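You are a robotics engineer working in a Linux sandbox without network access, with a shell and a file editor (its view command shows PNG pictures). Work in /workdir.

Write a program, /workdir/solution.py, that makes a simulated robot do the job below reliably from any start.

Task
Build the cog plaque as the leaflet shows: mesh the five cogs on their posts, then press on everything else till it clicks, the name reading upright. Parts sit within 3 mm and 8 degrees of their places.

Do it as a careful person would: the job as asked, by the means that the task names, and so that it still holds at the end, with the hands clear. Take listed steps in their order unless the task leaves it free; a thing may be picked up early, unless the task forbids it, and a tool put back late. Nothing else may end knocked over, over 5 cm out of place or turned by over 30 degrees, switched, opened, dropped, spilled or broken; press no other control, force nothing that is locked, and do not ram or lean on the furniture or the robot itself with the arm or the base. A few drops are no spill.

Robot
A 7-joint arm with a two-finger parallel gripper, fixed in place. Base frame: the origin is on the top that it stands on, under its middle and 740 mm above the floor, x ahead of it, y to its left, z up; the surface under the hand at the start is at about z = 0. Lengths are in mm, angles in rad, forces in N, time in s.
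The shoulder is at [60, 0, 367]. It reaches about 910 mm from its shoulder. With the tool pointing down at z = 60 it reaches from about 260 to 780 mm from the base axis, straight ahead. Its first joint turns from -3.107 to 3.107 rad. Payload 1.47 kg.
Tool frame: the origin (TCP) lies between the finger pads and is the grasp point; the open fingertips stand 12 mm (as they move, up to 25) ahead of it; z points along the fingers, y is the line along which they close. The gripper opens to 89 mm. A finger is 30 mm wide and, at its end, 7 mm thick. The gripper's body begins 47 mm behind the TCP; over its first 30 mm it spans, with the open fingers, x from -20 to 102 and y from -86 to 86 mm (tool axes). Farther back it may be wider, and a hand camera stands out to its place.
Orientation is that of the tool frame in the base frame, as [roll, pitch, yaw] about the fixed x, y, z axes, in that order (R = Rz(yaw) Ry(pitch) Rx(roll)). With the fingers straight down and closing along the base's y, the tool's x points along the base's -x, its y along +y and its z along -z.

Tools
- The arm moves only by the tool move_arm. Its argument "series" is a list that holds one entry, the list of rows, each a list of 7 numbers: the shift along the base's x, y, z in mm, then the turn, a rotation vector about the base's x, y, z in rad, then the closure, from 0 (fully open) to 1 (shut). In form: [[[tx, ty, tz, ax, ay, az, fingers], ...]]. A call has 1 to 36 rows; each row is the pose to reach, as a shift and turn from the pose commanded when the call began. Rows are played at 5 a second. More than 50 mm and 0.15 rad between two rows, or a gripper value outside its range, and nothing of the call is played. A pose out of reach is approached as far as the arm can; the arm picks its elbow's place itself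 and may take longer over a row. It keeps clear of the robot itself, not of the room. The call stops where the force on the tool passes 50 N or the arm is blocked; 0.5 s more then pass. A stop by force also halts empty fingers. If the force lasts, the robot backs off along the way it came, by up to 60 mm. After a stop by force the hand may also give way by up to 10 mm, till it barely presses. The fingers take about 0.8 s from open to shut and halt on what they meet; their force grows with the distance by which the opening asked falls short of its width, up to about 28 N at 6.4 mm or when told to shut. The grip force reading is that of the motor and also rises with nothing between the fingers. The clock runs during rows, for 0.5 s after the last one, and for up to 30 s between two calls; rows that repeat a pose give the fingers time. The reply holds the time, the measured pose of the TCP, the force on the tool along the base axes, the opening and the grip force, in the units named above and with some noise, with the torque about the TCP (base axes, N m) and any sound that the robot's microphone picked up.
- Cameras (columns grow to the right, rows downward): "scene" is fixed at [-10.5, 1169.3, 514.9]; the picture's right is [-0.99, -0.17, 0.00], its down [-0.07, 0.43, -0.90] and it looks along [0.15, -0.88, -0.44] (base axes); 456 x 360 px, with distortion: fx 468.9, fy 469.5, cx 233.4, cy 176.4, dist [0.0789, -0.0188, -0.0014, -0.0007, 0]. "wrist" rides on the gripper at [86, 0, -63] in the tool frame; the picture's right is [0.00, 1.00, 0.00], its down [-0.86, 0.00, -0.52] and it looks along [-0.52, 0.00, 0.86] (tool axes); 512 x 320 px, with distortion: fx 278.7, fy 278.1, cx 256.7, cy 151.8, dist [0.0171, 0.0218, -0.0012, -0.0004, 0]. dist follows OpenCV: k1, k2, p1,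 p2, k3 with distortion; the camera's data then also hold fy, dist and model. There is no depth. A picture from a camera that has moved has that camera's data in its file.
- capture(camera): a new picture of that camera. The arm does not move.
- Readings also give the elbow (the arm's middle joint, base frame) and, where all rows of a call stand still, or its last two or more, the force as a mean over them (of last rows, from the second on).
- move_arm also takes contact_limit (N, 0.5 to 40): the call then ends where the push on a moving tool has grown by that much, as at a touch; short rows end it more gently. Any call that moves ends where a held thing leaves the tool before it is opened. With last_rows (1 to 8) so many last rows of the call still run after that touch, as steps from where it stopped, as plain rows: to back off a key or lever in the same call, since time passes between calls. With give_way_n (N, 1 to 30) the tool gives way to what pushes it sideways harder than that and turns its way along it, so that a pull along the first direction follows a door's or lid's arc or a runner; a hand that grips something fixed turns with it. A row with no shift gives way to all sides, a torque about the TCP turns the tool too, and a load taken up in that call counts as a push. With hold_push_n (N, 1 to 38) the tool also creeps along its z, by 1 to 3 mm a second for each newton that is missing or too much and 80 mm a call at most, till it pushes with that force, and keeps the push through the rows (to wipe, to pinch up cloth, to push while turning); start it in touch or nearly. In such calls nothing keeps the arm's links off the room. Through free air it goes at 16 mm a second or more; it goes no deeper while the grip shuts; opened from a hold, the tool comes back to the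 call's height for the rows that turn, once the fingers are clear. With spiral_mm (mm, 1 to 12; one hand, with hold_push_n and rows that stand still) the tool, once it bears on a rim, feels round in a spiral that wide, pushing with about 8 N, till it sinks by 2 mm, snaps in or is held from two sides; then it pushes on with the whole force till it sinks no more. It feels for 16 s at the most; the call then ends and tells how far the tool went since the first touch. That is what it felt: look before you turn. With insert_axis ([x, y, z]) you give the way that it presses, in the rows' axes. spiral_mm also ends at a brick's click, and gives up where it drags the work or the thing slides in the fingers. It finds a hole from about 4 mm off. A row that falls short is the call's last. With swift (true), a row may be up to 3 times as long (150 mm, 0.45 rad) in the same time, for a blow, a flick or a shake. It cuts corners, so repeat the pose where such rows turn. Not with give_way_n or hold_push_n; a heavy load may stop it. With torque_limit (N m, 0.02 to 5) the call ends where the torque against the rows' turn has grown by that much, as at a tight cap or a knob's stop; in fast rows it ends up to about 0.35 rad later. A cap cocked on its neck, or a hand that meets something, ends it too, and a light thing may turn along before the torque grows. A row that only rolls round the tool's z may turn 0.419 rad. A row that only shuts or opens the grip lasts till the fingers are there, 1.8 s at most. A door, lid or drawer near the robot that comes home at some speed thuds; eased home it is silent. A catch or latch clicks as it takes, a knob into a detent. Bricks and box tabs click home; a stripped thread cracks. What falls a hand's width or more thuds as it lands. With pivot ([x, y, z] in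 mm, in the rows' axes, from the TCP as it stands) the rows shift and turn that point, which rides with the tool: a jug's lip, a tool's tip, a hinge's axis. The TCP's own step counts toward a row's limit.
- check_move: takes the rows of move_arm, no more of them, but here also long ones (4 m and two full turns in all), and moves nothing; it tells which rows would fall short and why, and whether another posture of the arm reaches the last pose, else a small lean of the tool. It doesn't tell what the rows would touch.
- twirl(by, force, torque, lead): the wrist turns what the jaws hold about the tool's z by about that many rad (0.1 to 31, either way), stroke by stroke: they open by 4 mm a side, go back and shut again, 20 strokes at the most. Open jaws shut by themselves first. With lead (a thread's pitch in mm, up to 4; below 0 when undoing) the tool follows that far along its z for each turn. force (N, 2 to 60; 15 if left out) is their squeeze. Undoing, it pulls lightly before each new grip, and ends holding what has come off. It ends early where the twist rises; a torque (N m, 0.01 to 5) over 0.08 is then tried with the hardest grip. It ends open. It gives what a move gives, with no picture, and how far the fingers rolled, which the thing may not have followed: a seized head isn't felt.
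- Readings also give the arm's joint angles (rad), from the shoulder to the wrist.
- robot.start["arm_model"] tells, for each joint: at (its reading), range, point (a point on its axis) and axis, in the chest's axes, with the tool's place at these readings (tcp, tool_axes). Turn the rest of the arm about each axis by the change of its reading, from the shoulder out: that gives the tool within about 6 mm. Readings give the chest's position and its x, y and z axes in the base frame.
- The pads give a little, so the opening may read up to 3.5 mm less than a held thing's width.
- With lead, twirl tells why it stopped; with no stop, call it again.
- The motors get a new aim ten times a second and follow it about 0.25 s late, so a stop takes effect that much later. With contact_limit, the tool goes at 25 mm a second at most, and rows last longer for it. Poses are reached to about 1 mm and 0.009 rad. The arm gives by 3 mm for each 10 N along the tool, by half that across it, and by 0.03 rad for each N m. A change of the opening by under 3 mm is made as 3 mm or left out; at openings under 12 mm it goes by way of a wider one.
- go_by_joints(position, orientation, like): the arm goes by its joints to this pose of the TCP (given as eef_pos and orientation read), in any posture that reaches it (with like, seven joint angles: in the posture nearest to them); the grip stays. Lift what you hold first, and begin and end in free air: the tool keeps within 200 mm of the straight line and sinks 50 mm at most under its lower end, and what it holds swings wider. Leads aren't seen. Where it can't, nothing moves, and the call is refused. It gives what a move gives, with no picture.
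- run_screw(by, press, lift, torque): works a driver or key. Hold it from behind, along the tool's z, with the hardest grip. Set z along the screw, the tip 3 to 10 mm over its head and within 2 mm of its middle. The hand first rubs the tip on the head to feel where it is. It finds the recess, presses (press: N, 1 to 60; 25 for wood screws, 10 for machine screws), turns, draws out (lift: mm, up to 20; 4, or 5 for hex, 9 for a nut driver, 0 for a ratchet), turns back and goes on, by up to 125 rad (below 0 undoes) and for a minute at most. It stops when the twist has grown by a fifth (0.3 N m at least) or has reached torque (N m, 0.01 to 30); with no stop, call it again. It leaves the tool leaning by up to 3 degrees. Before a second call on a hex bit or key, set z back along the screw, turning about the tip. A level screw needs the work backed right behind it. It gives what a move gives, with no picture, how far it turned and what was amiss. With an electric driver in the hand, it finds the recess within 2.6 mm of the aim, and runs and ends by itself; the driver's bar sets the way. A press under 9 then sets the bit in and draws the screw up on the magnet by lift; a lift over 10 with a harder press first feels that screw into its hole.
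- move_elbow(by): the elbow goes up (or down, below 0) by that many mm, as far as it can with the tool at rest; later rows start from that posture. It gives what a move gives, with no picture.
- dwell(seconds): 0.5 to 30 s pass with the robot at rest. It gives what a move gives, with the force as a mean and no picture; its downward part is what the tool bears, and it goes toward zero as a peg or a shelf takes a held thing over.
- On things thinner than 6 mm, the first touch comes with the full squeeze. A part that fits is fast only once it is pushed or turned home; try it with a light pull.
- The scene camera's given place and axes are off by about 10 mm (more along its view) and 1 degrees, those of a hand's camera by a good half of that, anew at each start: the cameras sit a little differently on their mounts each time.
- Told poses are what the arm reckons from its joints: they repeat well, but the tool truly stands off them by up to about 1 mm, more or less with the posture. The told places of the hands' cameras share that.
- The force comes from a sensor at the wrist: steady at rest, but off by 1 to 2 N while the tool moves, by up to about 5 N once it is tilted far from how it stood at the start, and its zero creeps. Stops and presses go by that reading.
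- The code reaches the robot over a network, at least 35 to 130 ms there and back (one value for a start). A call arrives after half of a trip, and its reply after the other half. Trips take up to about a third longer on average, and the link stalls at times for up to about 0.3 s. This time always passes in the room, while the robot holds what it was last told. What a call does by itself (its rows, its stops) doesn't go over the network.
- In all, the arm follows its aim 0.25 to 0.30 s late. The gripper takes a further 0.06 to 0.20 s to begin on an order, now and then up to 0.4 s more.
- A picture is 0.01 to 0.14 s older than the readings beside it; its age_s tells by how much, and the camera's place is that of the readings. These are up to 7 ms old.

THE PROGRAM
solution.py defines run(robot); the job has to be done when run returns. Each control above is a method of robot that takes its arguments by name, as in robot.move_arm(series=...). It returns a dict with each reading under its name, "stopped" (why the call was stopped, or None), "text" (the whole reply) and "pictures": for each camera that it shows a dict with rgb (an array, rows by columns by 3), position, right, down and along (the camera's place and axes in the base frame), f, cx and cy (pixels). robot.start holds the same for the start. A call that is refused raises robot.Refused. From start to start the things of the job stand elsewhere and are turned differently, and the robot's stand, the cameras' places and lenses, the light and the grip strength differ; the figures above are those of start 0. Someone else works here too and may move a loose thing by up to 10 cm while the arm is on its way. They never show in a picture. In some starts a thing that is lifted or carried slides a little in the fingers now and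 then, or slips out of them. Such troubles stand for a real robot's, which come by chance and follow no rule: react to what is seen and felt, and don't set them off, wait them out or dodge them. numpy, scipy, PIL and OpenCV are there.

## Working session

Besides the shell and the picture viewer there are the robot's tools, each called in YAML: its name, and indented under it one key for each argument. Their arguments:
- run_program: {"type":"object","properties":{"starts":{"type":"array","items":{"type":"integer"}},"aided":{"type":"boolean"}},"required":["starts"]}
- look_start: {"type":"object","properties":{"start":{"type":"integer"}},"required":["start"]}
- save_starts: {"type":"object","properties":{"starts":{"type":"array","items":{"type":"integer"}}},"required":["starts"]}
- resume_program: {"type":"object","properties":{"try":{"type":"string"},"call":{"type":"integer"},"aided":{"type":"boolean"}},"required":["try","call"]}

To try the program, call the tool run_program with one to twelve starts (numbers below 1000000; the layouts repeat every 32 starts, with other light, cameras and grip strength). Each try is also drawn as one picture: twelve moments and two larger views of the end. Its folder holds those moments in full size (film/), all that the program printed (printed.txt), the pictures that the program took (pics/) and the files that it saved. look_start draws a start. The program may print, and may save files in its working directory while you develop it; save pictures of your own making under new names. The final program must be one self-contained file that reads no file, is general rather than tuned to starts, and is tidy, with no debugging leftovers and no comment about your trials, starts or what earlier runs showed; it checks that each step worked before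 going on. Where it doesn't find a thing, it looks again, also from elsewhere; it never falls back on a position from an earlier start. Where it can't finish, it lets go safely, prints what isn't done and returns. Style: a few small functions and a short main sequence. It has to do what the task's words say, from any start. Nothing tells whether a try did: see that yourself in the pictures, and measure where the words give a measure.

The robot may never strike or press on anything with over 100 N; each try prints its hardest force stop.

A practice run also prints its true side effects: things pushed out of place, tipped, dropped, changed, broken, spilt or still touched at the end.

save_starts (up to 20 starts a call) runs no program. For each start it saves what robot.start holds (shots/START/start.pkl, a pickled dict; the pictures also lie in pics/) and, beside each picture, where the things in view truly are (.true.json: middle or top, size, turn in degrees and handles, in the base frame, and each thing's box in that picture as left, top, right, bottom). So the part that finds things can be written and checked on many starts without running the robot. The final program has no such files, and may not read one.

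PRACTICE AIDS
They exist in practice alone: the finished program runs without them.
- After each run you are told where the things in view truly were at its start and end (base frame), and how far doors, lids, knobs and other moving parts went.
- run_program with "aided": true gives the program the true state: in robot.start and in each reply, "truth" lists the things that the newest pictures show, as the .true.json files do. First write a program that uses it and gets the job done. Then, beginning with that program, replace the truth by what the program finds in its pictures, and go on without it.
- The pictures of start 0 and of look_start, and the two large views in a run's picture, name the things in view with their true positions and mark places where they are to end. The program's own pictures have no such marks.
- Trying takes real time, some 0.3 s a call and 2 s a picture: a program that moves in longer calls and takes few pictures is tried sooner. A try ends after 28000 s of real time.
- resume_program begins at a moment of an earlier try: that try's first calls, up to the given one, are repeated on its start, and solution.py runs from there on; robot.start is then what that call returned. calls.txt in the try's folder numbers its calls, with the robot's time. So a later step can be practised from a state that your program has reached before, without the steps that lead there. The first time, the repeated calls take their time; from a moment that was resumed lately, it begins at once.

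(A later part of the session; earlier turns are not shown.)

```bash
cd /workdir; cat src/70_find.py src/72_locate.py src/75_plan.py
```

```text
# ---------------------------------------------------------------- finding things

SPOTS = [(-30, -170), (-250, -170), (-330, -30), (-260, 90), (40, 90), (250, 100), (400, 100), (380, -40), (220, -60)]


def facing_away(plaque):
    """The plaque's outline fits both ways round; the robot stands on the reader's side."""
    return plaque @ pose(turn=Z * np.pi * (inv(plaque)[1, 3] > 0))


def get_bearings(cell):
    """Find the plaque, calibrate the hand's camera on it, and find the leaflet."""
    arm = cell.arm
    cell.lay_out(facing_away(find_plaque(arm.shot("scene"), (150, 0, PLAQUE_TOP), 750, 5)[0]))
    arm.fingers(14)
    shot = cell.look(apply(cell.plaque, [0, -40, 0]), 350, yaw_of(cell.plaque) + np.pi / 2)
    plaque, score = find_plaque(shot, cell.plaque[:3, 3], 330, 2.5)
    if score < 0.5:
        raise Trouble("the plaque is not found")
    cell.lay_out(facing_away(plaque))
    ahead = yaw_of(cell.plaque) + np.pi / 2
    arm.fingers(FULL_GAP)
    shots = [cell.look(plaque[:3, 3], distance, ahead + rad(turn), rad(slant), aside)
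             for distance, turn, slant, aside in ((230, 0, 0, 75), (230, 0, 0, -75), (200, 0, 31, 0),
                                                  (220, 90, 25, 0), (220, -90, 25, 0), (210, -160, 31, 0))]
    arm.mount, plaque = calibrate(shots, cell.plaque)
    cell.lay_out(plaque)
    paper = np.vstack([shot.flatten(plaque @ pose([-70, -45, 0]), (18, 20), 2)[0].reshape(-1, 3) for shot in shots])
    cell.white = (PAPER / np.median(paper / paper[:, 1:2], axis=0)).astype(np.float32)
    for x, turn in ((0, -160), (60, -120), (-60, 0)):
        shot = cell.look(apply(cell.mat, [x, 145, 20]), 400, ahead + rad(turn), rad(25), masked=False)
        sheet, score = find_sheet(shot, cell.mat)
        if score > 0.62:
            cell.sheet = sheet
            break


def search(cell, shot, kinds, around, half):
    """The parts that a picture shows near a point, other than the known ones, as (score, part)."""
    plane = pose([around[0], around[1], cell.mat[2, 3] + 13])
    found = []
    for kind, spot in sightings(shot, plane, (half, half), kinds):
        known = [part for part in cell.loose + [part for _, part in found] if part.kind is not kind]
        if not any(part.covers(spot, 2) for part in known):
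            score, T = recognise(kind, [shot], spot, cell.floor())
            part = Part(kind, T)
            if score > kind.least and not any(other.covers(part.middle, 4) for other in known):
                found.append((score, part))
    return found


def missing(cell):
    have = [part.kind for part in cell.loose + cell.fitted]
    return [kind for kind in KINDS if have.count(kind) < kind.count]


def take_in(cell, shots, scores):
    """Add the parts that some pictures show to the loose ones, keeping the best sighting of each."""
    for shot in shots:
        hide(shot, [block.skin() for block in cell.assembly()], 2)
    for kind in KINDS:
        found = [(scores.get(part, 9), part) for part in cell.loose if part.kind is kind]
        wanted = kind.count - sum(part.kind is kind for part in cell.fitted)
        for shot in shots if wanted else []:
            ahead = shot.pose[:3, 2]
            found += search(cell, shot, [kind], shot.eye - ahead * shot.eye[2] / ahead[2], 300)
        best = []
        for score, part in sorted(found, key=lambda both: -both[0]):
            if len(best) < wanted and not any(other.covers(part.middle, 6) for other in best):
                best.append(part)
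                scores[part] = score
        cell.loose = [part for part in cell.loose if part.kind is not kind] + best


def survey(cell):
    """Look over the whole work place for the loose parts."""
    cell.arm.fingers(14)
    shots = [cell.look(apply(cell.mat, [x, y, 10]), 320) for x, y in SPOTS]
    cell.loose = []
    take_in(cell, shots, {})


def face(shots, T, points):
    """The brightness that some pictures show at points of a part: one array for each picture, NaN where hidden."""
    pixels = [shot.project(apply(T, points)) for shot in shots]
    return np.array([np.where(shot.sees(at), np.log(sample(shot.rgb, at).mean(2) + 10), np.nan) for shot, at in zip(shots, pixels)])


def rays(angles, radii, height, aside=0.0):
    return heading(angles)[:, None] * radii[:, None] + heading(angles + np.pi / 2)[:, None] * aside + Z * height


def long_hand(shots, T):
    """The turn about the dial's axis that brings its y along the long hand, which points at an hour mark."""
    angles = rad(np.arange(0, 360, 2))
    hands, marks = (np.nanmean(face(shots, T, rays(angles, np.arange(low, high, 0.5), 10)), axis=(0, 2))
                    for low, high in ((6.5, 9.6), (11, 13.1)))
    hands, marks = (np.nan_to_num(np.nanmedian(light) - light) for light in (hands, marks))
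    hands, marks = (dark - ndimage.median_filter(dark, 21, mode="wrap") for dark in (hands, marks))
    hand = angles[np.argmax(ndimage.gaussian_filter1d(hands, 1.5, mode="wrap"))]
    return hand + wrap(np.angle(marks @ np.exp(12j * angles)) / 12 - hand, np.pi / 6) - np.pi / 2


def underline(shots, T):
    """The turn about the name plate's axis that brings the even, bright bar under the name."""
    lines = np.stack(np.broadcast_arrays(np.linspace(-19, 19, 39), np.array([-7, 7.0])[:, None], 10.0), -1)
    below, above = np.nanmean(np.nanpercentile(face(shots, T, lines), 30, axis=2), axis=0)
    return np.pi * (above > below)


def crank_peg(shots, T):
    """The turn about the brass cog's axis that brings its x to the peg: on a spoke in line with a tooth, and uneven along it."""
    angles, radii = np.arange(BRASS.teeth) * 2 * np.pi / BRASS.teeth, np.arange(17, 26.6, 0.5)
    spokes = [(angles[:, None] + np.arange(6) * np.pi / 3 + off).ravel() for off in (0, 0.22)]
    on, off = (face(shots, T, rays(turns, np.arange(13, 21.0), 6)) for turns in spokes)
    bright = np.nanmean(abs(np.nanmean(on - off, axis=2)).reshape(len(shots), -1, 6), axis=(0, 2))
    pair = np.argsort(-np.nan_to_num(bright))[0] % 11 + np.array([0, 11])
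    along = np.concatenate([face(shots, T, rays(angles[pair], radii, 6, aside)) for aside in (-1.5, 0, 1.5)])
    uneven = np.nanmean(abs(np.diff(along[..., ::2], 2, axis=2)), axis=(0, 2))
    return angles[pair[np.argmax(np.nan_to_num(uneven))]]


def oriented(kind, shots, T):
    """A part's pose, turned to its print or its peg."""
    read = {DIAL: long_hand, NAME: underline, BRASS: crank_peg}.get(kind)
    return T if read is None else T @ pose(turn=Z * read(shots, T))


def bedded(kind, shots, T, floor):
    """A part that lies wholly on one level is at one of its resting tilts; its pose is fitted anew with that."""
    middle, axis, points = apply(T, kind.shape.middle), T[:3, 2], apply(T, kind.shape.points[::7])
    levels = ground(middle + (points - middle) * 1.05, floor)
    tilt = np.arccos(np.clip(axis[2], -1, 1))
    rest = rad(kind.rests)[np.argmin(abs(rad(kind.rests) - tilt))]
    if np.ptp(levels) > 1 or abs(tilt - rest) > rad(8 if kind.teeth else 17) or abs(points[:, 2].min() - levels[0]) > 5:
        return T
    T = pose(middle, unit(np.cross(Z, axis)) * (rest - tilt)) @ pose(-middle) @ T
    T = shifted(T, Z * (levels[0] - apply(T, kind.shape.points)[:, 2].min()))
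    return refine(kind, shots, T, [3, 3, 0.1, 0.001, 0.001, 0.2], 1.5)


def top_view(cell, spot):
    return cell.look(spot, 175, np.arctan2(spot[1], spot[0] - 60), rad(12))


def side_view(cell, spot):
    return cell.look(spot, 160, yaw_of(cell.arm.pose) + np.copysign(1.2, cell.arm.joints[6]), rad(42))


def examine(cell, part):
    """Measure a loose part from two sides. Returns whether it is still about there; if not, it is forgotten."""
    kind = part.kind
    cell.loose.remove(part)
    shots = [top_view(cell, part.middle)]
    score, T = recognise(kind, shots, part.middle, cell.floor())
    found = [(score, Part(kind, T))] if score > kind.least else []
    if score < kind.least + 0.1:
        hide(shots[0], [block.skin() for block in cell.assembly()], 2)
        found += search(cell, shots[0], [kind], part.middle, 130)
    found = [(score - np.linalg.norm(seen.middle - part.middle) / 150, seen) for score, seen in found
             if not any(other.covers(seen.middle, 4) for other in cell.loose)]
    if not found:
        return False
    spot = max(found, key=lambda both: both[0])[1].middle
    shots.append(side_view(cell, spot))
    score, T = recognise(kind, shots, spot, cell.floor())
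    log("examine", shots[0].n, [round(agreement(kind, [shot], T), 2) for shot in shots], "tilt", tilt_deg(T))
    if min(agreement(kind, [shot], T) for shot in shots) < 0.7 * kind.least:
        return False
    T = refine(kind, shots, T, [3, 3, 3, 0.15, 0.15, 0.2], 1.5)
    part.pose = oriented(kind, shots, bedded(kind, shots, T, cell.floor()))
    cell.loose.append(part)
    return True


def locate(cell, kind):
    """A loose part of a kind, freshly measured: the least troublesome and most upright one."""
    for looked in range(3):
        if looked:
            survey(cell)
        for part in sorted((part for part in cell.loose if part.kind is kind), key=lambda part: part.setbacks - part.pose[2, 2] / 3):
            if examine(cell, part):
                return part
    raise Trouble(f"no {kind.name} is found")


def plaque_is_steady(cell, shot):
    """Whether a picture shows some of the plaque's marks, and shows them where they are thought to be."""
    places, pixels = find_marks(shot, cell.plaque, 3)
    points = apply(cell.plaque, places)
    off = np.linalg.norm(shot.project(points) - pixels, axis=1) * [shot.grain(point) for point in points]
    log("marks", off)
    return len(off) >= 2 and np.median(off) < 0.8


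def find_plaque_again(cell):
    for turn in rad([90, 0, 180]):
        shot = cell.look(cell.plaque[:3, 3], 260, yaw_of(cell.plaque) + turn)
        seen = fit_plaque(shot, cell.plaque)
        if seen is None:
            seen = fit_plaque(shot, facing_away(find_plaque(shot, cell.plaque[:3, 3], 300, 2)[0]), (5, 4, 2))
        if seen is not None:
            log("plaque again", v6(inv(cell.plaque) @ seen))
            cell.plaque = shifted(seen, Z * (cell.plaque[2, 3] - seen[2, 3]))
            return
    raise Trouble("the plaque is not seen")

# ---------------------------------------------------------------- planning grips and landings

APPROACH, LIFT, HOVER = 35, 35, 14


@dataclass(eq=False)
class Seat:
    """Where a part belongs: its pose on the plaque, the turns it may have there, and how high above it first touches."""
    kind: Kind
    pose: np.ndarray
    turns: np.ndarray
    rise: float
    left: float = 0.0       # how far above its place the hand may leave it
    lean: float = 0.0       # how far it may lean as it goes in, to keep a level hand off the table


@dataclass(eq=False)
class Grip:
    pose: np.ndarray        # the tool's, in the part's frame
    opening: float
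    cost: float
    key: tuple


def pad_places(kind, pitch, direct):
    """Poses of the tool on a part at one pitch, with how well the pads hold it, best first."""
    width, low, high = kind.band
    tip, turn = tip_reach(width), hand_pose(Z * (low + high) / 2, 0, pitch)
    places = np.array([turn @ pose([-across, 0, deep - tip]) for across in (0, -5, 5, -9, 9, -12, 12) for deep in np.arange(0, 13, 0.5)])
    line = carried(inv(places), lattice([0], [0], np.linspace(low, high, 8), 0))
    inside = np.minimum(tip - line[..., 2], 15 - abs(line[..., 0]))
    lowest = carried(places, lattice([-15, 15], [0], [tip], 0))[..., 2].min(1)
    cost = -np.clip(inside, 0, 4).mean(1) + 0.02 * abs(line[..., 0].mean(1)) - 0.02 * inside.mean(1)
    good = (inside.max(1) > 2.2) & ((lowest >= kind.free) | (not direct and not kind.teeth))
    order = np.argsort(cost)
    return places[order[good[order]]], cost[order[good[order]]]


def grips(cell, part, direct):
    """The ways in which the hand has room to take a part, best first; direct ones leave its foot free."""
    kind, down = part.kind, -part.pose[2, :3]
    tilt = np.arccos(np.clip(part.pose[2, 2], -1, 1))
    turns = np.array([0, np.pi]) if kind is NAME else np.arctan2(down[1], down[0]) + YAWS
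    pitches = rad([0, 15, -15, 30, -30, 45, 66, 74, 78, 84]) if direct else np.outer([tilt, -tilt], [1, 1, 1, 1]).ravel() + rad([0, 15, -15, 30] * 2)
    blocks, found = cell.obstacles(but=part), []
    own = kind.blocks(part.pose, 1)[:1] if kind is BRASS else []
    for pitch in pitches:
        places, costs = pad_places(kind, pitch, direct)
        for turn in turns if len(places) else []:
            poses = part.pose @ pose(turn=Z * turn) @ places
            lean, roll = np.arccos(-np.clip(poses[0, 2, 2], -1, 1)), np.arcsin(abs(poses[0, 2, 1]))
            if lean > rad(52) or roll > rad(26):
                continue
            for spare in (12, 6):
                balls = hand_balls(kind.band[0] + spare)
                room = clearance(carried(poses, balls), blocks + own)
                fits = np.flatnonzero(room > -0.2)
                back = poses[fits[:1]] @ np.array([pose(-Z * k) for k in (8, 20, 40)])[:, None]
                if len(fits) and clearance(carried(back, balls), blocks).min() > 0:
                    sides = clearance(carried(poses[fits[0]] @ pose(-Z * 3), balls), blocks + own)
                    cost = costs[fits[0]] + 1.5 * lean + 2 * roll + 0.1 * (12 - spare) - 0.4 * min(sides, 3)
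                    found.append(Grip(pose(turn=Z * turn) @ places[fits[0]], kind.band[0] + spare, cost, (pitch, costs[fits[0]])))
                    break
    return sorted(found, key=lambda grip: grip.cost)


def landing(cell, held, gap, ends, above, blocks):
    """Of some end poses for a frame in the hand, the one that the arm reaches best, with the joints above it; or None."""
    tools = np.array(ends) @ inv(held)
    ups = np.array([pose(Z * up) for up in np.linspace(0, above, 5)])[:, None]
    room = clearance(carried(ups @ tools, hand_balls(gap)), blocks).min(0)
    outward = np.arctan2(tools[:, 1, 3], tools[:, 0, 3] - 60)
    cost = -np.minimum(room, 4) + 0.6 * abs(wrap(np.arctan2(tools[:, 1, 0] + tools[:, 1, 2], tools[:, 0, 0] + tools[:, 0, 2]) - outward))
    best = []
    for k in np.argsort(cost):
        joints = cell.posture([ups[-1, 0] @ tools[k], tools[k]], blocks) if room[k] > 0 else None
        if joints is not None:
            best.append((cost[k] + cell.strain(joints), ends[k], joints))
            if len(best) > 2:
                break
    return min(best, key=lambda option: option[0])[1:] if best else None


def seat_landing(cell, held, seat, but=None):
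    fingers = inv(held.pose)[:3, 2]
    lean = pose(turn=unit(np.cross(Z, fingers)) * np.clip(np.arccos(-fingers[2]) - rad(67), 0, seat.lean))
    ends = [cell.plaque @ seat.pose @ pose(Z * seat.left, Z * turn) @ lean for turn in seat.turns]
    return landing(cell, held.pose, held.kind.band[0] + 6, ends, seat.rise - seat.left + HOVER, cell.obstacles(but))


def rest_landing(cell, held, but=None):
    """A free, flat spot at which the part can be set down, upright if it can be done and else lying."""
    kind, blocks = held.kind, cell.obstacles(but)
    spots = apply(cell.mat, [[x, y, MAT_TOP] for x in (-300, -260, -220, -190, 190, 220, 260) for y in range(-80, 81, 40)])
    room = clearance(np.c_[spots + Z * 10, np.full(len(spots), kind.shape.size + 15)][:, None], blocks[2:])
    order = np.argsort(abs(np.hypot(spots[:, 0] - 60, spots[:, 1]) - 470) / 20 - room)
    for tilt in [0] * (kind is not PIN) + [rad(90)] * (max(kind.rests) > 0):
        for spot in [spots[k] for k in order[:4] if room[k] > 0]:
            if tilt:
                outward, x = np.arctan2(spot[1], spot[0] - 60), inv(held.pose)[:2, 2]
                ends = [resting(kind, spot, outward + turn, tilt, blocks[:2]) @ pose(turn=-Z * np.arctan2(x[1], x[0])) for turn in rad(np.arange(-75, 76, 25))]
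            else:
                ends = [pose(spot, Z * turn) for turn in YAWS]
            found = landing(cell, held.pose, kind.band[0] + 6, [shifted(end, Z * 0.5) for end in ends], 30, blocks)
            if found is not None:
                return found
    return None


def choose_grip(cell, part, seat):
    """A grip with which a part can go straight to its seat, or else to a better resting place; the joints before it; which."""
    blocks = cell.obstacles(but=part)
    for direct in (True, False):
        lands, options = {}, []
        for grip in grips(cell, part, direct):
            T, held = part.pose @ grip.pose, Part(part.kind, inv(grip.pose))
            if options and grip.cost > min(options, key=lambda option: option[0])[0] or len(options) > 5:
                break
            key = grip if direct and len(seat.turns) == 1 else grip.key
            joints = cell.posture([T @ pose(-Z * APPROACH), T, shifted(T, Z * LIFT)], blocks) if lands.get(key, True) else None
            if joints is None:
                continue
            if key not in lands:
                lands[key] = seat_landing(cell, held, seat, part) if direct else rest_landing(cell, held, part)
            if lands[key]:
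                options.append((grip.cost + 0.5 * cell.strain(joints), grip, joints, direct))
        if options:
            return min(options, key=lambda option: option[0])[1:]
    raise Trouble(f"the {part.kind.name} cannot be gripped")
```

```bash
cd /workdir; cat src/80_act.py src/85_main.py dev/devtail.py dev/load.py dev/truth.py dev/mk.sh dev/pr.sh dev/e9.py
```

```text
# ---------------------------------------------------------------- handling

def holds(arm, kind):
    return abs(arm.gap - kind.band[0] + 0.4) < 2.2


def squeezed(T, kind):
    """A part's pose in the tool's frame once the pads have centred it and set it square."""
    middle = apply(T, Z * np.mean(kind.band[1:]))
    turn = np.cross(T[:3, 1] * np.sign(T[1, 1]), Y) if kind is NAME else np.cross(T[:3, 2], unit(T[:3, 2] * [1, 0, 1]))
    return pose(middle * [1, 0, 1], turn) @ pose(-middle) @ T


def pick(cell, part, grip, joints):
    """Take a part, after a last look that it still lies there."""
    arm, kind = cell.arm, part.kind
    arm.fingers(grip.opening + 14)
    cell.travel(part.pose @ grip.pose @ pose(-Z * APPROACH), joints)
    shot = cell.photo()
    seen = refine(kind, [shot], part.pose, [2, 2, 0.2, 0.005, 0.005, 0.05], 3)
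    log("last look", shot.n, round(agreement(kind, [shot], seen), 2), seen[:3, 3] - part.pose[:3, 3])
    if agreement(kind, [shot], seen) < 0.7 * kind.least or np.linalg.norm(seen[:3, 3] - part.pose[:3, 3]) > 3.5:
        raise Trouble(f"the {kind.name} is no longer where it was seen")
    part.pose, T = seen, seen @ grip.pose
    arm.fingers(grip.opening)
    arm.line(T @ pose(-Z * 20))
    arm.line(T @ pose(-Z * 5), step=4, contact_limit=4)
    low = clearance(carried(T, hand_balls(grip.opening)[:28]), cell.floor()) < 1.2
    arm.line(T @ pose(Z * 2.5 * low), step=2, contact_limit=3)
    short = -(inv(T) @ arm.pose)[2, 3]
    if short < 2:
        arm.fingers(0)
    say(arm, f"short {short:.1f} shut")
    if short >= 2 or not holds(arm, kind):
        arm.fingers(grip.opening)
        arm.line(T @ pose(-Z * APPROACH), step=12)
        raise Trouble(f"the fingers did not get round the {kind.name}")
    cell.loose.remove(part)
    cell.held = Part(kind, squeezed(inv(arm.pose) @ part.pose, kind), part.setbacks)
    arm.line(shifted(arm.pose, Z * LIFT), step=12)
    if not holds(arm, kind):
        raise Trouble(f"the {kind.name} has slipped out")


def check_hold(cell):
    """Measure how the part sits between the fingers. Returns the picture."""
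    arm, held = cell.arm, cell.held
    if not holds(arm, held.kind):
        raise Trouble(f"the {held.kind.name} has slipped out")
    shot, T = cell.photo(), arm.pose @ held.pose
    across, sight = arm.pose[:3, 1], unit(apply(T, held.kind.shape.middle) - shot.eye)
    axes = block_diag(*(np.c_[np.cross(across, way), across, way] for way in (sight, T[:3, 2])))
    seen = refine(held.kind, [shot], T, [2, 1.2, 0.1, 0.01, 0.03, 0.06], 3, axes)
    score = agreement(held.kind, [shot], seen)
    log("in hand", shot.n, f"{score:.2f}", (seen[:3, 3] - T[:3, 3]) @ axes[:3, :3], np.degrees(turn_of(seen @ inv(T))) @ axes[3:, 3:], v6(held.pose))
    if score > 0.6 * held.kind.least:
        held.pose = inv(arm.pose) @ seen
    return shot


def let_go(cell):
    """Open the fingers a little and lift them off the part. Returns the part."""
    arm, part = cell.arm, cell.held
    part.pose, cell.held = arm.pose @ part.pose, None
    arm.fingers(part.kind.band[0] + 6)
    arm.line(shifted(arm.pose, Z * 45), step=12)
    return part


def set_down(cell):
    """Put the held part on a free spot of the mat."""
    arm = cell.arm
    found = rest_landing(cell, cell.held)
    if found is None:
        raise Trouble(f"there is no place to set the {cell.held.kind.name} down")
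    end, joints = found
    cell.travel(shifted(end, Z * 30) @ inv(cell.held.pose), joints)
    check_hold(cell)
    arm.line(shifted(end, Z * 12) @ inv(cell.held.pose))
    arm.line(shifted(end, -Z * 4) @ inv(cell.held.pose), step=2, contact_limit=3)
    cell.loose.append(let_go(cell))


def free_hand(cell):
    """Empty the hand after a step that went wrong."""
    arm, part = cell.arm, cell.held
    if part is None:
        return
    if arm.gap > 3:
        try:
            return set_down(cell)
        except Trouble:
            if arm.gap > 3:
                arm.line(shifted(arm.pose, -Z * arm.pose[2, 3]), step=5, contact_limit=3)
    part = let_go(cell)
    part.pose = resting(part.kind, part.middle, 0, 0, cell.floor())
    cell.loose.append(part)


def push(cell, force, **options):
    return cell.arm.line(cell.arm.pose, rest=2, hold_push_n=force, insert_axis=[0, 0, -1], **options)


def off_seat(cell, seat):
    """How far the held part's foot is beside its place, and how far above it."""
    x, y, z = (inv(cell.plaque @ seat.pose) @ cell.arm.pose @ cell.held.pose)[:3, 3]
    return np.hypot(x, y), z


def hover(cell, seat):
    """Bring the held part over its seat, making sure of the hold and of the plaque. Returns the pose to go for."""
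    for checked in (False, True):
        found = seat_landing(cell, cell.held, seat)
        if found is None:
            raise Trouble(f"the {seat.kind.name} cannot be brought to its place as it is held")
        end, joints = found
        cell.travel(shifted(end, Z * (seat.rise - seat.left + HOVER)) @ inv(cell.held.pose), joints)
        if plaque_is_steady(cell, check_hold(cell)) or checked:
            return end
        find_plaque_again(cell)


def engage(cell, seat):
    """Feel the held part onto its post or into its hole."""
    arm = cell.arm
    for width in (3.5, 5):
        mouth = shifted(hover(cell, seat), Z * (seat.rise - seat.left))
        arm.line(shifted(mouth, Z * 3) @ inv(cell.held.pose), step=4, contact_limit=4)
        push(cell, 5, spiral_mm=width)
        beside, above = off_seat(cell, seat)
        say(arm, f"engage beside {beside:.1f} above {above:.1f} {v6(inv(mouth) @ arm.pose @ cell.held.pose)}")
        if holds(arm, seat.kind) and beside < 4.5 and above < seat.rise - 2.3:
            return
        arm.line(shifted(arm.pose, Z * (seat.rise + HOVER - above)), step=6)
    raise Trouble(f"the {seat.kind.name} does not find its place")


def mesh(cell, seat):
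    """Turn a cog that stands on its neighbour's teeth until it drops between them."""
    arm = cell.arm
    for share in (0.25, -0.5, 0.75, -0.35, -0.3, None):
        if off_seat(cell, seat)[1] < 2.5:
            return
        if share:
            foot = (arm.pose @ cell.held.pose)[:3, 3]
            arm.line(pose(foot + Z * 2.5, Z * share * 2 * np.pi / seat.kind.teeth) @ pose(-foot) @ arm.pose)
            push(cell, 4, spiral_mm=1)
            say(arm, f"mesh {off_seat(cell, seat)}")
    arm.line(shifted(arm.pose, Z * (seat.rise + 5)), step=6)
    raise Trouble(f"the {seat.kind.name} does not mesh")


def push_till_click(cell, forces, clicks):
    """Push ever harder until a further click is heard. Returns whether one was."""
    for force in forces:
        if cell.arm.clicks == clicks:
            push(cell, force)
            say(cell.arm, f"push {force}")
    return cell.arm.clicks > clicks


def press(cell, seat, part, clicks):
    """Press a part that stands in its seat home with the shut fingertips."""
    arm, kind = cell.arm, seat.kind
    top = apply(cell.plaque @ seat.pose, Z * kind.shape.levels[-1])
    tips = pose(Z * tip_reach(0), Y * np.pi)
    found = landing(cell, tips, 0, [pose(top, Z * turn) for turn in YAWS], 35, cell.obstacles(but=part))
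    if found is None:
        raise Trouble(f"there is no room to press the {kind.name}")
    T = found[0] @ inv(tips)
    arm.fingers(0)
    cell.travel(shifted(T, Z * 35), found[1])
    shot = cell.photo()
    upright = cell.plaque @ seat.pose @ pose(Z * 2, Z * yaw_of(inv(cell.plaque @ seat.pose) @ part.pose))
    seen = refine(kind, [shot], upright, [0.7, 0.7, 1.5, 0.05, 0.05, 0.05], 3)
    log("before press", shot.n, round(agreement(kind, [shot], seen), 2), v6(inv(upright) @ seen))
    if agreement(kind, [shot], seen) < 0.8 * kind.least:
        raise Trouble(f"the {kind.name} does not stand in its place")
    arm.line(shifted(T, Z * 10))
    arm.line(shifted(T, -Z * 3), step=3, contact_limit=3)
    say(arm, f"touch {arm.pose[2, 3] - T[2, 3]:.1f}")
    clicked = push_till_click(cell, (8, 14, 21, 28, 35), clicks)
    arm.line(shifted(arm.pose, Z * 35), step=12)
    if not clicked:
        raise Trouble(f"the {kind.name} does not click")


def seat_part(cell, seat):
    """Fit the held part, and note it as fitted."""
    arm, kind, clicks = cell.arm, seat.kind, cell.arm.clicks
    engage(cell, seat)
    if kind.teeth:
        mesh(cell, seat)
    elif kind is not PIN:
        push_till_click(cell, (12, 18, 24), clicks)
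    part = let_go(cell)
    cell.loose.append(part)
    if not kind.teeth and arm.clicks == clicks:
        press(cell, seat, part, clicks)
    cell.loose.remove(part)
    home = cell.plaque @ seat.pose
    T = home @ pose(turn=Z * yaw_of(inv(home) @ part.pose))
    if kind.teeth:
        shot = cell.photo()
        seen = refine(kind, [shot], T, [0.7, 0.7, 0.3, 0.005, 0.005, 0.06], 2)
        log("after", shot.n, round(agreement(kind, [shot], seen), 2), v6(inv(T) @ seen))
        T = seen if agreement(kind, [shot], seen) > 0.7 * kind.least else T
    cell.fitted.append(Part(kind, seat.pose @ pose(turn=Z * yaw_of(inv(home) @ T))))


# ---------------------------------------------------------------- the job

STEPS = ([(kind, kind.post) for kind in COGS] + [(KNOB, BRASS.post)] + [(CAP, kind.post) for kind in COGS]
         + [(PIN, hole) for hole in HOLES] + [(DIAL, DIAL_AT), (NAME, NAME_AT)])
ANY_TURN, NO_TURN = rad(np.arange(0, 360, 10)), np.zeros(1)


def cog_seat(cell, kind):
    """A cog's seat, with its teeth turned to fall between those of the cog before it."""
    if kind is BRASS:
        return Seat(kind, pose([*kind.post, COG_SEAT]), NO_TURN, POST_TOP - COG_SEAT)
    before = cell.fitted[-1]
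    x, y = np.subtract(kind.post, before.kind.post)
    line = np.arctan2(y, x)
    turn = line + np.pi - (np.pi - before.kind.teeth * (line - yaw_of(before.pose))) / kind.teeth
    return Seat(kind, pose([*kind.post, COG_SEAT], Z * turn), np.arange(kind.teeth) * 2 * np.pi / kind.teeth, POST_TOP - COG_SEAT)


def knob_seat(cell):
    """The knob's seat, on the peg of the brass cog as that stands now."""
    brass = cell.fitted[0]
    T = cell.plaque @ brass.pose
    shots = [top_view(cell, T[:3, 3]), side_view(cell, T[:3, 3])]
    fits = [refine(BRASS, shots, T @ pose(turn=Z * turn), [1, 1, 0.5, 0.005, 0.005, 0.2], 2) for turn in (0, -0.1, 0.1)]
    T = oriented(BRASS, shots, max(fits, key=lambda fit: agreement(BRASS, shots, fit)))
    log("crank", shots[0].n, v6(inv(cell.plaque @ brass.pose) @ T))
    brass.pose = pose(brass.pose[:3, 3], Z * yaw_of(inv(cell.plaque) @ T))
    return Seat(KNOB, brass.pose @ pose([CRANK, 0, 6]), ANY_TURN, CRANK_TOP - 6, 1)


def seat_for(cell, kind, place):
    if kind.teeth:
        return cog_seat(cell, kind)
    if kind is KNOB:
        return knob_seat(cell)
    if kind is CAP:
        return Seat(kind, pose([*place, 22]), ANY_TURN, POST_TOP - 22)
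    if kind is PIN:
        return Seat(kind, pose([*place, -8]), ANY_TURN, 8, 4, rad(11))
    return Seat(kind, pose([*place, 0]), NO_TURN, 6)


def install(cell, kind, place):
    """Fit one part, setting it down and taking it anew where its grip does not serve or something goes wrong."""
    for _ in range(8):
        try:
            log("==", kind.name, place, cell.arm.reply["t"])
            seat = seat_for(cell, kind, place)
            part = locate(cell, kind)
            part.setbacks += 1
            grip, joints, direct = choose_grip(cell, part, seat)
            log("at", part.middle, "tilt", tilt_deg(part.pose), "yaw", round(np.degrees(yaw_of(part.pose)), 1), "pitch", round(np.degrees(grip.key[0])), inv(grip.pose)[:3, 3], grip.opening, direct)
            pick(cell, part, grip, joints)
            if direct:
                return seat_part(cell, seat)
            cell.held.setbacks -= 2
            set_down(cell)
        except Trouble as trouble:
            print(f"{trouble}; trying again")
            free_hand(cell)
    raise Trouble(f"the {kind.name} could not be fitted")


def run(robot):
    cell = Cell(robot)
    try:
        get_bearings(cell)
        log("bearings", cell.arm.reply["t"], v6(cell.arm.mount), v6(cell.plaque), cell.sheet is not None)
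        survey(cell)
        log("survey", cell.arm.reply["t"], [kind.name for kind in missing(cell)])
        for kind, place in STEPS:
            install(cell, kind, place)
    except Trouble as trouble:
        print(f"Stopped: {trouble}. Not fitted: {', '.join(kind.name for kind, _ in STEPS[len(cell.fitted):])}.")
    cell.arm.line(shifted(cell.arm.pose, Z * 60))
    final_look(cell)

# ---- dev only
np.set_printoptions(precision=1, suppress=True, linewidth=200)
_logf=open('log.txt','w')
def log(*a): print(*a,file=_logf,flush=True)
_print=print
def print(*a,**k):
    _print(*a,**k)
    if not k: log('!!',*a)
def v6(T): return np.r_[T[:3,3],np.degrees(turn_of(T))]
def tilt_deg(T): return round(float(np.degrees(np.arccos(np.clip(T[2,2],-1,1)))))
def say(a,tag=''):
    r=a.reply; extra=[l for l in r['text'].split('\n') if not l.startswith(('t:','eef','orient','contact_f','ft_t','finger_','joint','elbow','chest','mean f'))]
    log(tag,'t',r['t'],a.pose[:3,3],'F',a.force,'gap',a.gap,r['finger_force'],extra or '')
def keep(a,name,cam='wrist'):
    s=a.shot(cam); cv2.imwrite(name+'.png',s.rgb[:,:,::-1].astype(np.uint8)); return s
import pickle
_photo=Cell.photo
def _logged(self,*a):
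    s=_photo(self,*a); _logged.n+=1
    d=dict(s.__dict__); d['rgb']=np.round(s.rgb/self.white).astype(np.uint8); d['white']=self.white
    d['plaque']=self.plaque; d['mat']=self.mat; d['sheet']=self.sheet; d['joints']=self.arm.joints; d['t']=self.arm.reply['t']; d['closure']=self.arm.closure
    enc=lambda p:(p.kind.name,p.pose,p.setbacks)
    d['loose']=[enc(p) for p in self.loose]; d['fitted']=[enc(p) for p in self.fitted]; d['held']=self.held and enc(self.held)
    pickle.dump((d,self.arm.pose,self.arm.gap),open(f'p{_logged.n:03d}.pk','wb')); s.n=_logged.n; return s
_logged.n=0
Cell.photo=_logged
_read=Arm.read
def _rd(self,reply):
    st=_read(self,reply)
    odd=[l for l in reply['text'].split('\n') if l.startswith('heard') and 'snap' not in l]
    if odd or st and not any(w in st for w in('it sank','as much as was asked')): log('?? t',reply['t'],self.pose[:3,3],'gap',self.gap,st,odd)
    return st
Arm.read=_rd
def final_look(cell):
    if cell.plaque is not None:
        cell.arm.fingers(80); s=cell.look(cell.plaque[:3,3]+Z*10,215,yaw_of(cell.plaque)+np.pi/2,rad(15)); cv2.imwrite('final.png',np.clip(s.rgb[:,:,::-1],0,255).astype(np.uint8))
        log('final',s.n,cell.arm.reply['t'],'clicks',cell.arm.clicks)
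import glob,pickle,json,time,sys
def log(*a): print(*a)
def tilt_deg(T): return round(float(np.degrees(np.arccos(np.clip(T[2,2],-1,1)))))
for _f in sorted(glob.glob('/workdir/src/[0-8]*.py')): exec(compile(open(_f).read(),_f,'exec'))
np.set_printoptions(precision=2, suppress=True, linewidth=170)
def pkl(f,cam='wrist',mount=np.eye(4)): return Shot(pickle.load(open(f,'rb'))['pictures'][cam],mount)
def png(f,mount=np.eye(4)):
    d=json.load(open(f[:-4]+'.json')); d['rgb']=cv2.imread(f)[:,:,::-1]; return Shot(d,mount)
def save(f,im): cv2.imwrite('/workdir/pics/'+f,np.clip(im,0,255).astype(np.uint8)[...,::-1] if im.ndim==3 else np.clip(im,0,255).astype(np.uint8))
def tile(ims,cols):
    h=max(i.shape[0] for i in ims); w=max(i.shape[1] for i in ims)
    ims=[cv2.copyMakeBorder(np.clip(i,0,255).astype(np.uint8),0,h-i.shape[0],0,w-i.shape[1],0) for i in ims]
    while len(ims)%cols: ims.append(np.zeros_like(ims[0]))
    return np.vstack([np.hstack(ims[i:i+cols]) for i in range(0,len(ims),cols)])
def v6(T): return np.r_[T[:3,3],np.degrees(turn_of(T))]
def tool_of(rep): 
    T=np.eye(4); T[:3,:3]=Rotation.from_euler('xyz',rep['orientation']).as_matrix(); T[:3,3]=rep['eef_pos']; return T
def gridded(im,half,step,every=5,lab=10):
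    im=np.ascontiguousarray(np.clip(im[::-1],0,255).astype(np.uint8)); h,w=im.shape[:2]
    for x in range(-int(half[0]//every)*every,int(half[0])+1,every):
        for y in range(-int(half[1]//every)*every,int(half[1])+1,every):
            u,v=int(round(w//2+x/step)),int(round(h//2-y/step)); cv2.circle(im,(u,v),1 if x and y else 2,(0,255,0),-1)
            if x%lab==0 and y==0: cv2.putText(im,str(x),(u-8,10),0,.35,(255,255,0))
            if y%lab==0 and x==0: cv2.putText(im,str(y),(0,v+3),0,.35,(255,255,0))
    return im
def pk(f):
    d,T,g=pickle.load(open(f,'rb')); s=Shot.__new__(Shot); s.__dict__.update(d); s.tool=T; s.gap=g; return s
def pk(f):
    d,T,g=pickle.load(open(f,'rb')); s=Shot.__new__(Shot); s.__dict__.update(d); s.tool=T; s.gap=g
    s.rgb=(s.rgb*d.get('white',1)).astype(np.float32); s.name=f; return s
_pk=pk
def pk(f,mount=None):
    s=_pk(f); s.layers={}
    if mount is not None: s.remount(mount)
    return s
def kind_of(name):
    for k in KINDS:
        if k.name in name: return k
def overlay(s,kind,T,zoom=3,size=200,txt=''):
    u,v=s.project(apply(T,kind.shape.middle)); z=zoom
    M=np.float32([[z,0,size/2-z*u],[0,z,size/2-z*v]]); im=np.clip(cv2.warpAffine(s.rgb,M,(size,size),flags=cv2.INTER_CUBIC),0,255).astype(np.uint8)
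    p,a,st,_=kind.shape.edges(apply(inv(T),s.eye),1.0); px=(s.project(apply(T,p))-[u,v])*z+size/2
    for (x,y),k in zip(px,st):
        if 0<=x<size-1 and 0<=y<size-1: im[int(round(y)),int(round(x))]=(0,255,0) if k else (255,255,0)
    cv2.putText(im,txt,(2,10),0,.38,(255,255,255)); return im
def tilt_of(T): return np.degrees(np.arccos(np.clip(T[2,2],-1,1)))
def facing(s,c,half,step,every=2):
    d=unit(s.eye-c); x=unit(np.cross(Z,d)); T=np.eye(4); T[:3,:3]=np.c_[x,np.cross(d,x),d]; T[:3,3]=c
    print('elev',np.degrees(np.arcsin(d[2])),'cos',np.hypot(*d[:2])); return gridded(s.flatten(T,half,step)[0],half,step,every,10)
def upright(s,c,half,step,every=2):
    d=unit((s.eye-c)*[1,1,0]); x=unit(np.cross(Z,d)); T=np.eye(4); T[:3,:3]=np.c_[x,Z,d]; T[:3,3]=c
    return gridded(s.flatten(T,half,step)[0],half,step,every,10)
class _R: pass
def cell_at(run,n):
    s=pk(f'/workdir/runs/{run}/p{n:03d}.pk'); r=_R(); r.start=pickle.load(open(f'/workdir/shots/{int(run.split("start")[1])%32}/start.pkl','rb')); r.start.setdefault('stopped',None); r.start.setdefault('text','')
    c=Cell(r); c.plaque,c.mat,c.sheet=s.plaque,s.mat,s.sheet; dec=lambda e:Part(kind_of(e[0]),e[1],e[2])
    c.loose=[dec(e) for e in s.loose]; c.fitted=[dec(e) for e in s.fitted]; c.held=s.held and dec(s.held)
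    c.arm.joints,c.arm.pose,c.arm.gap=s.joints,s.tool,s.gap; return c,s
def show_route(c,goal):
    start=c.arm.joints; ch=c.arm.chain; print('start',start,ch.forward(start)[0][0][:3,3])
    for stop in c.route(goal):
        count=int(abs(stop-start)[:6].max()/1.3)+1
        for q in np.linspace(start,stop,count+1)[1:]: print('   ',q,ch.forward(q)[0][0][:3,3],ch.forward(q)[0][0][:3,2])
        start=stop
import json,pickle,numpy as np
def things(s):
    T={}
    for c in('scene','wrist'):
        for t in json.load(open(f'/workdir/shots/{s}/pics/000_{c}.true.json'))['things']:
            T[(t['name'],tuple(t['centre']))]=t
    return list(T.values())
def plaque(s):
    b=[t for t in things(s) if t['name']=='brass cog'][0]['centre']
    if b[1]>400: return np.array([279,round((b[1]-200-25)/50)*50+25.,-np.pi/2])
    if b[1]<0: return np.array([round((b[0]-200-25)/50)*50+25.,-279,np.pi])
    return np.array([498,103,-0.75*np.pi])
def local(s,p):
    P=plaque(s); c,sn=np.cos(P[2]),np.sin(P[2]); d=np.array(p[:2])-P[:2]; return np.array([c*d[0]+sn*d[1],-sn*d[0]+c*d[1]])
#!/bin/sh
cd /workdir; cat src/[0-8]*.py dev/devtail.py dev/$1 > solution.py
#!/bin/sh
sed -e "s/stopped in row [0-9]*: the force on the tool changed by as much as was asked; the commanded pose now lies on the row's line, as far along as the tool got/TOUCH/g" -e "s/stopped in row [0-9]*: it sank and bears again, or is held from two sides; the commanded pose is now the measured one/SANK/g" -e "s/; the commanded pose[^'\"]*//g" -e "s/the tool went since the first touch/went/" -e 's/  */ /g' -e 's/\(\.[0-9][0-9]\)[0-9]*/\1/g' "$@"
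PL=np.array([[0.002160178535709626, 0.9999976668116252, 0.0, 279.9126937127096], [-0.9999976668116248, 0.002160178535709626, 0.0, 275.1451381105101], [0.0, 0.0, 1.0, 19.442699928236408], [0.0, 0.0, 0.0, 1.0]])
SH=np.array([[0.002160178535709626, 0.45398944049419054, -0.8910044453023036, 502.5567587021459], [-0.9999976668116248, 0.0009807005329534556, -0.0019247331687289517, 275.62609016295517], [0.0, 0.8910065241883678, 0.4539904997395468, 132.2026720323032], [0.0, 0.0, 0.0, 1.0]])
MOUNT=np.array([[0.999895762503709, 0.014307475656695651, -0.0019391409075125484, 0.9113283485035453], [-0.014323048441905498, 0.9998632189865057, -0.008270042398534891, -5.80140696830415], [0.0018205522395570034, 0.008296954759175117, 0.9999639224148377, -2.8584239148173936], [0.0, 0.0, 0.0, 1.0]])
WHITE=np.array([0.9925113916397095, 1.0, 0.9754844307899475],np.float32)
def run(robot):
    cell=Cell(robot); arm=cell.arm; cell.lay_out(PL); cell.sheet=SH; arm.mount=MOUNT; cell.white=WHITE; np.set_printoptions(precision=2)
    cell.loose=[Part(CAP,pose([405.7,184.3,5.5]))]
    part=locate(cell,CAP); seat=seat_for(cell,CAP,COGS[2].post)
    grip,j,d=choose_grip(cell,part,seat); pick(cell,part,grip,j); print('held',arm.joints)
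    def go(q,tag=''):
        q=np.array(q,float); t=arm.reply['t']; a=arm.joints; T=arm.chain.forward(q)[0][0]
        try: r=arm.swing(q,T); print(tag,q,'ok',abs(arm.joints-q).max().round(2),round(arm.reply['t']-t,1),'dq',abs(q-a).max().round(2),r); return True
        except robot.Refused as e: print(tag,q,'REFUSED',e)
    A=[0.52,0.2,-0.04,2.38,0.1,0.55,2.96]; B=[0.87,-0.08,0,2.89,-0.05,0.06,0.06]
    F=np.array([0.18,-0.22,0,2.87,1.69,1.17,-2.63]); G=np.array([-0.17,0.6,0,2.73,1.62,1.27,2.83])
    go(A); go(B,'A-B'); go(B[:6]+[1.5]); go(B); go([0.5,-0.2,0,2.5,0.8,1.1,-1.3]); go(F); go(G,'F-G')
    H=[0.3,-0.2,0,2.3,0,0.9]
    go(H+[0]); go(H+[2.8]); go(H+[-2.8],'5.6'); go(H+[0]); go(H+[-2.8]); go(H+[1.0],'3.8'); go(H+[-2.0],'3.0')
    set_down(cell)
```

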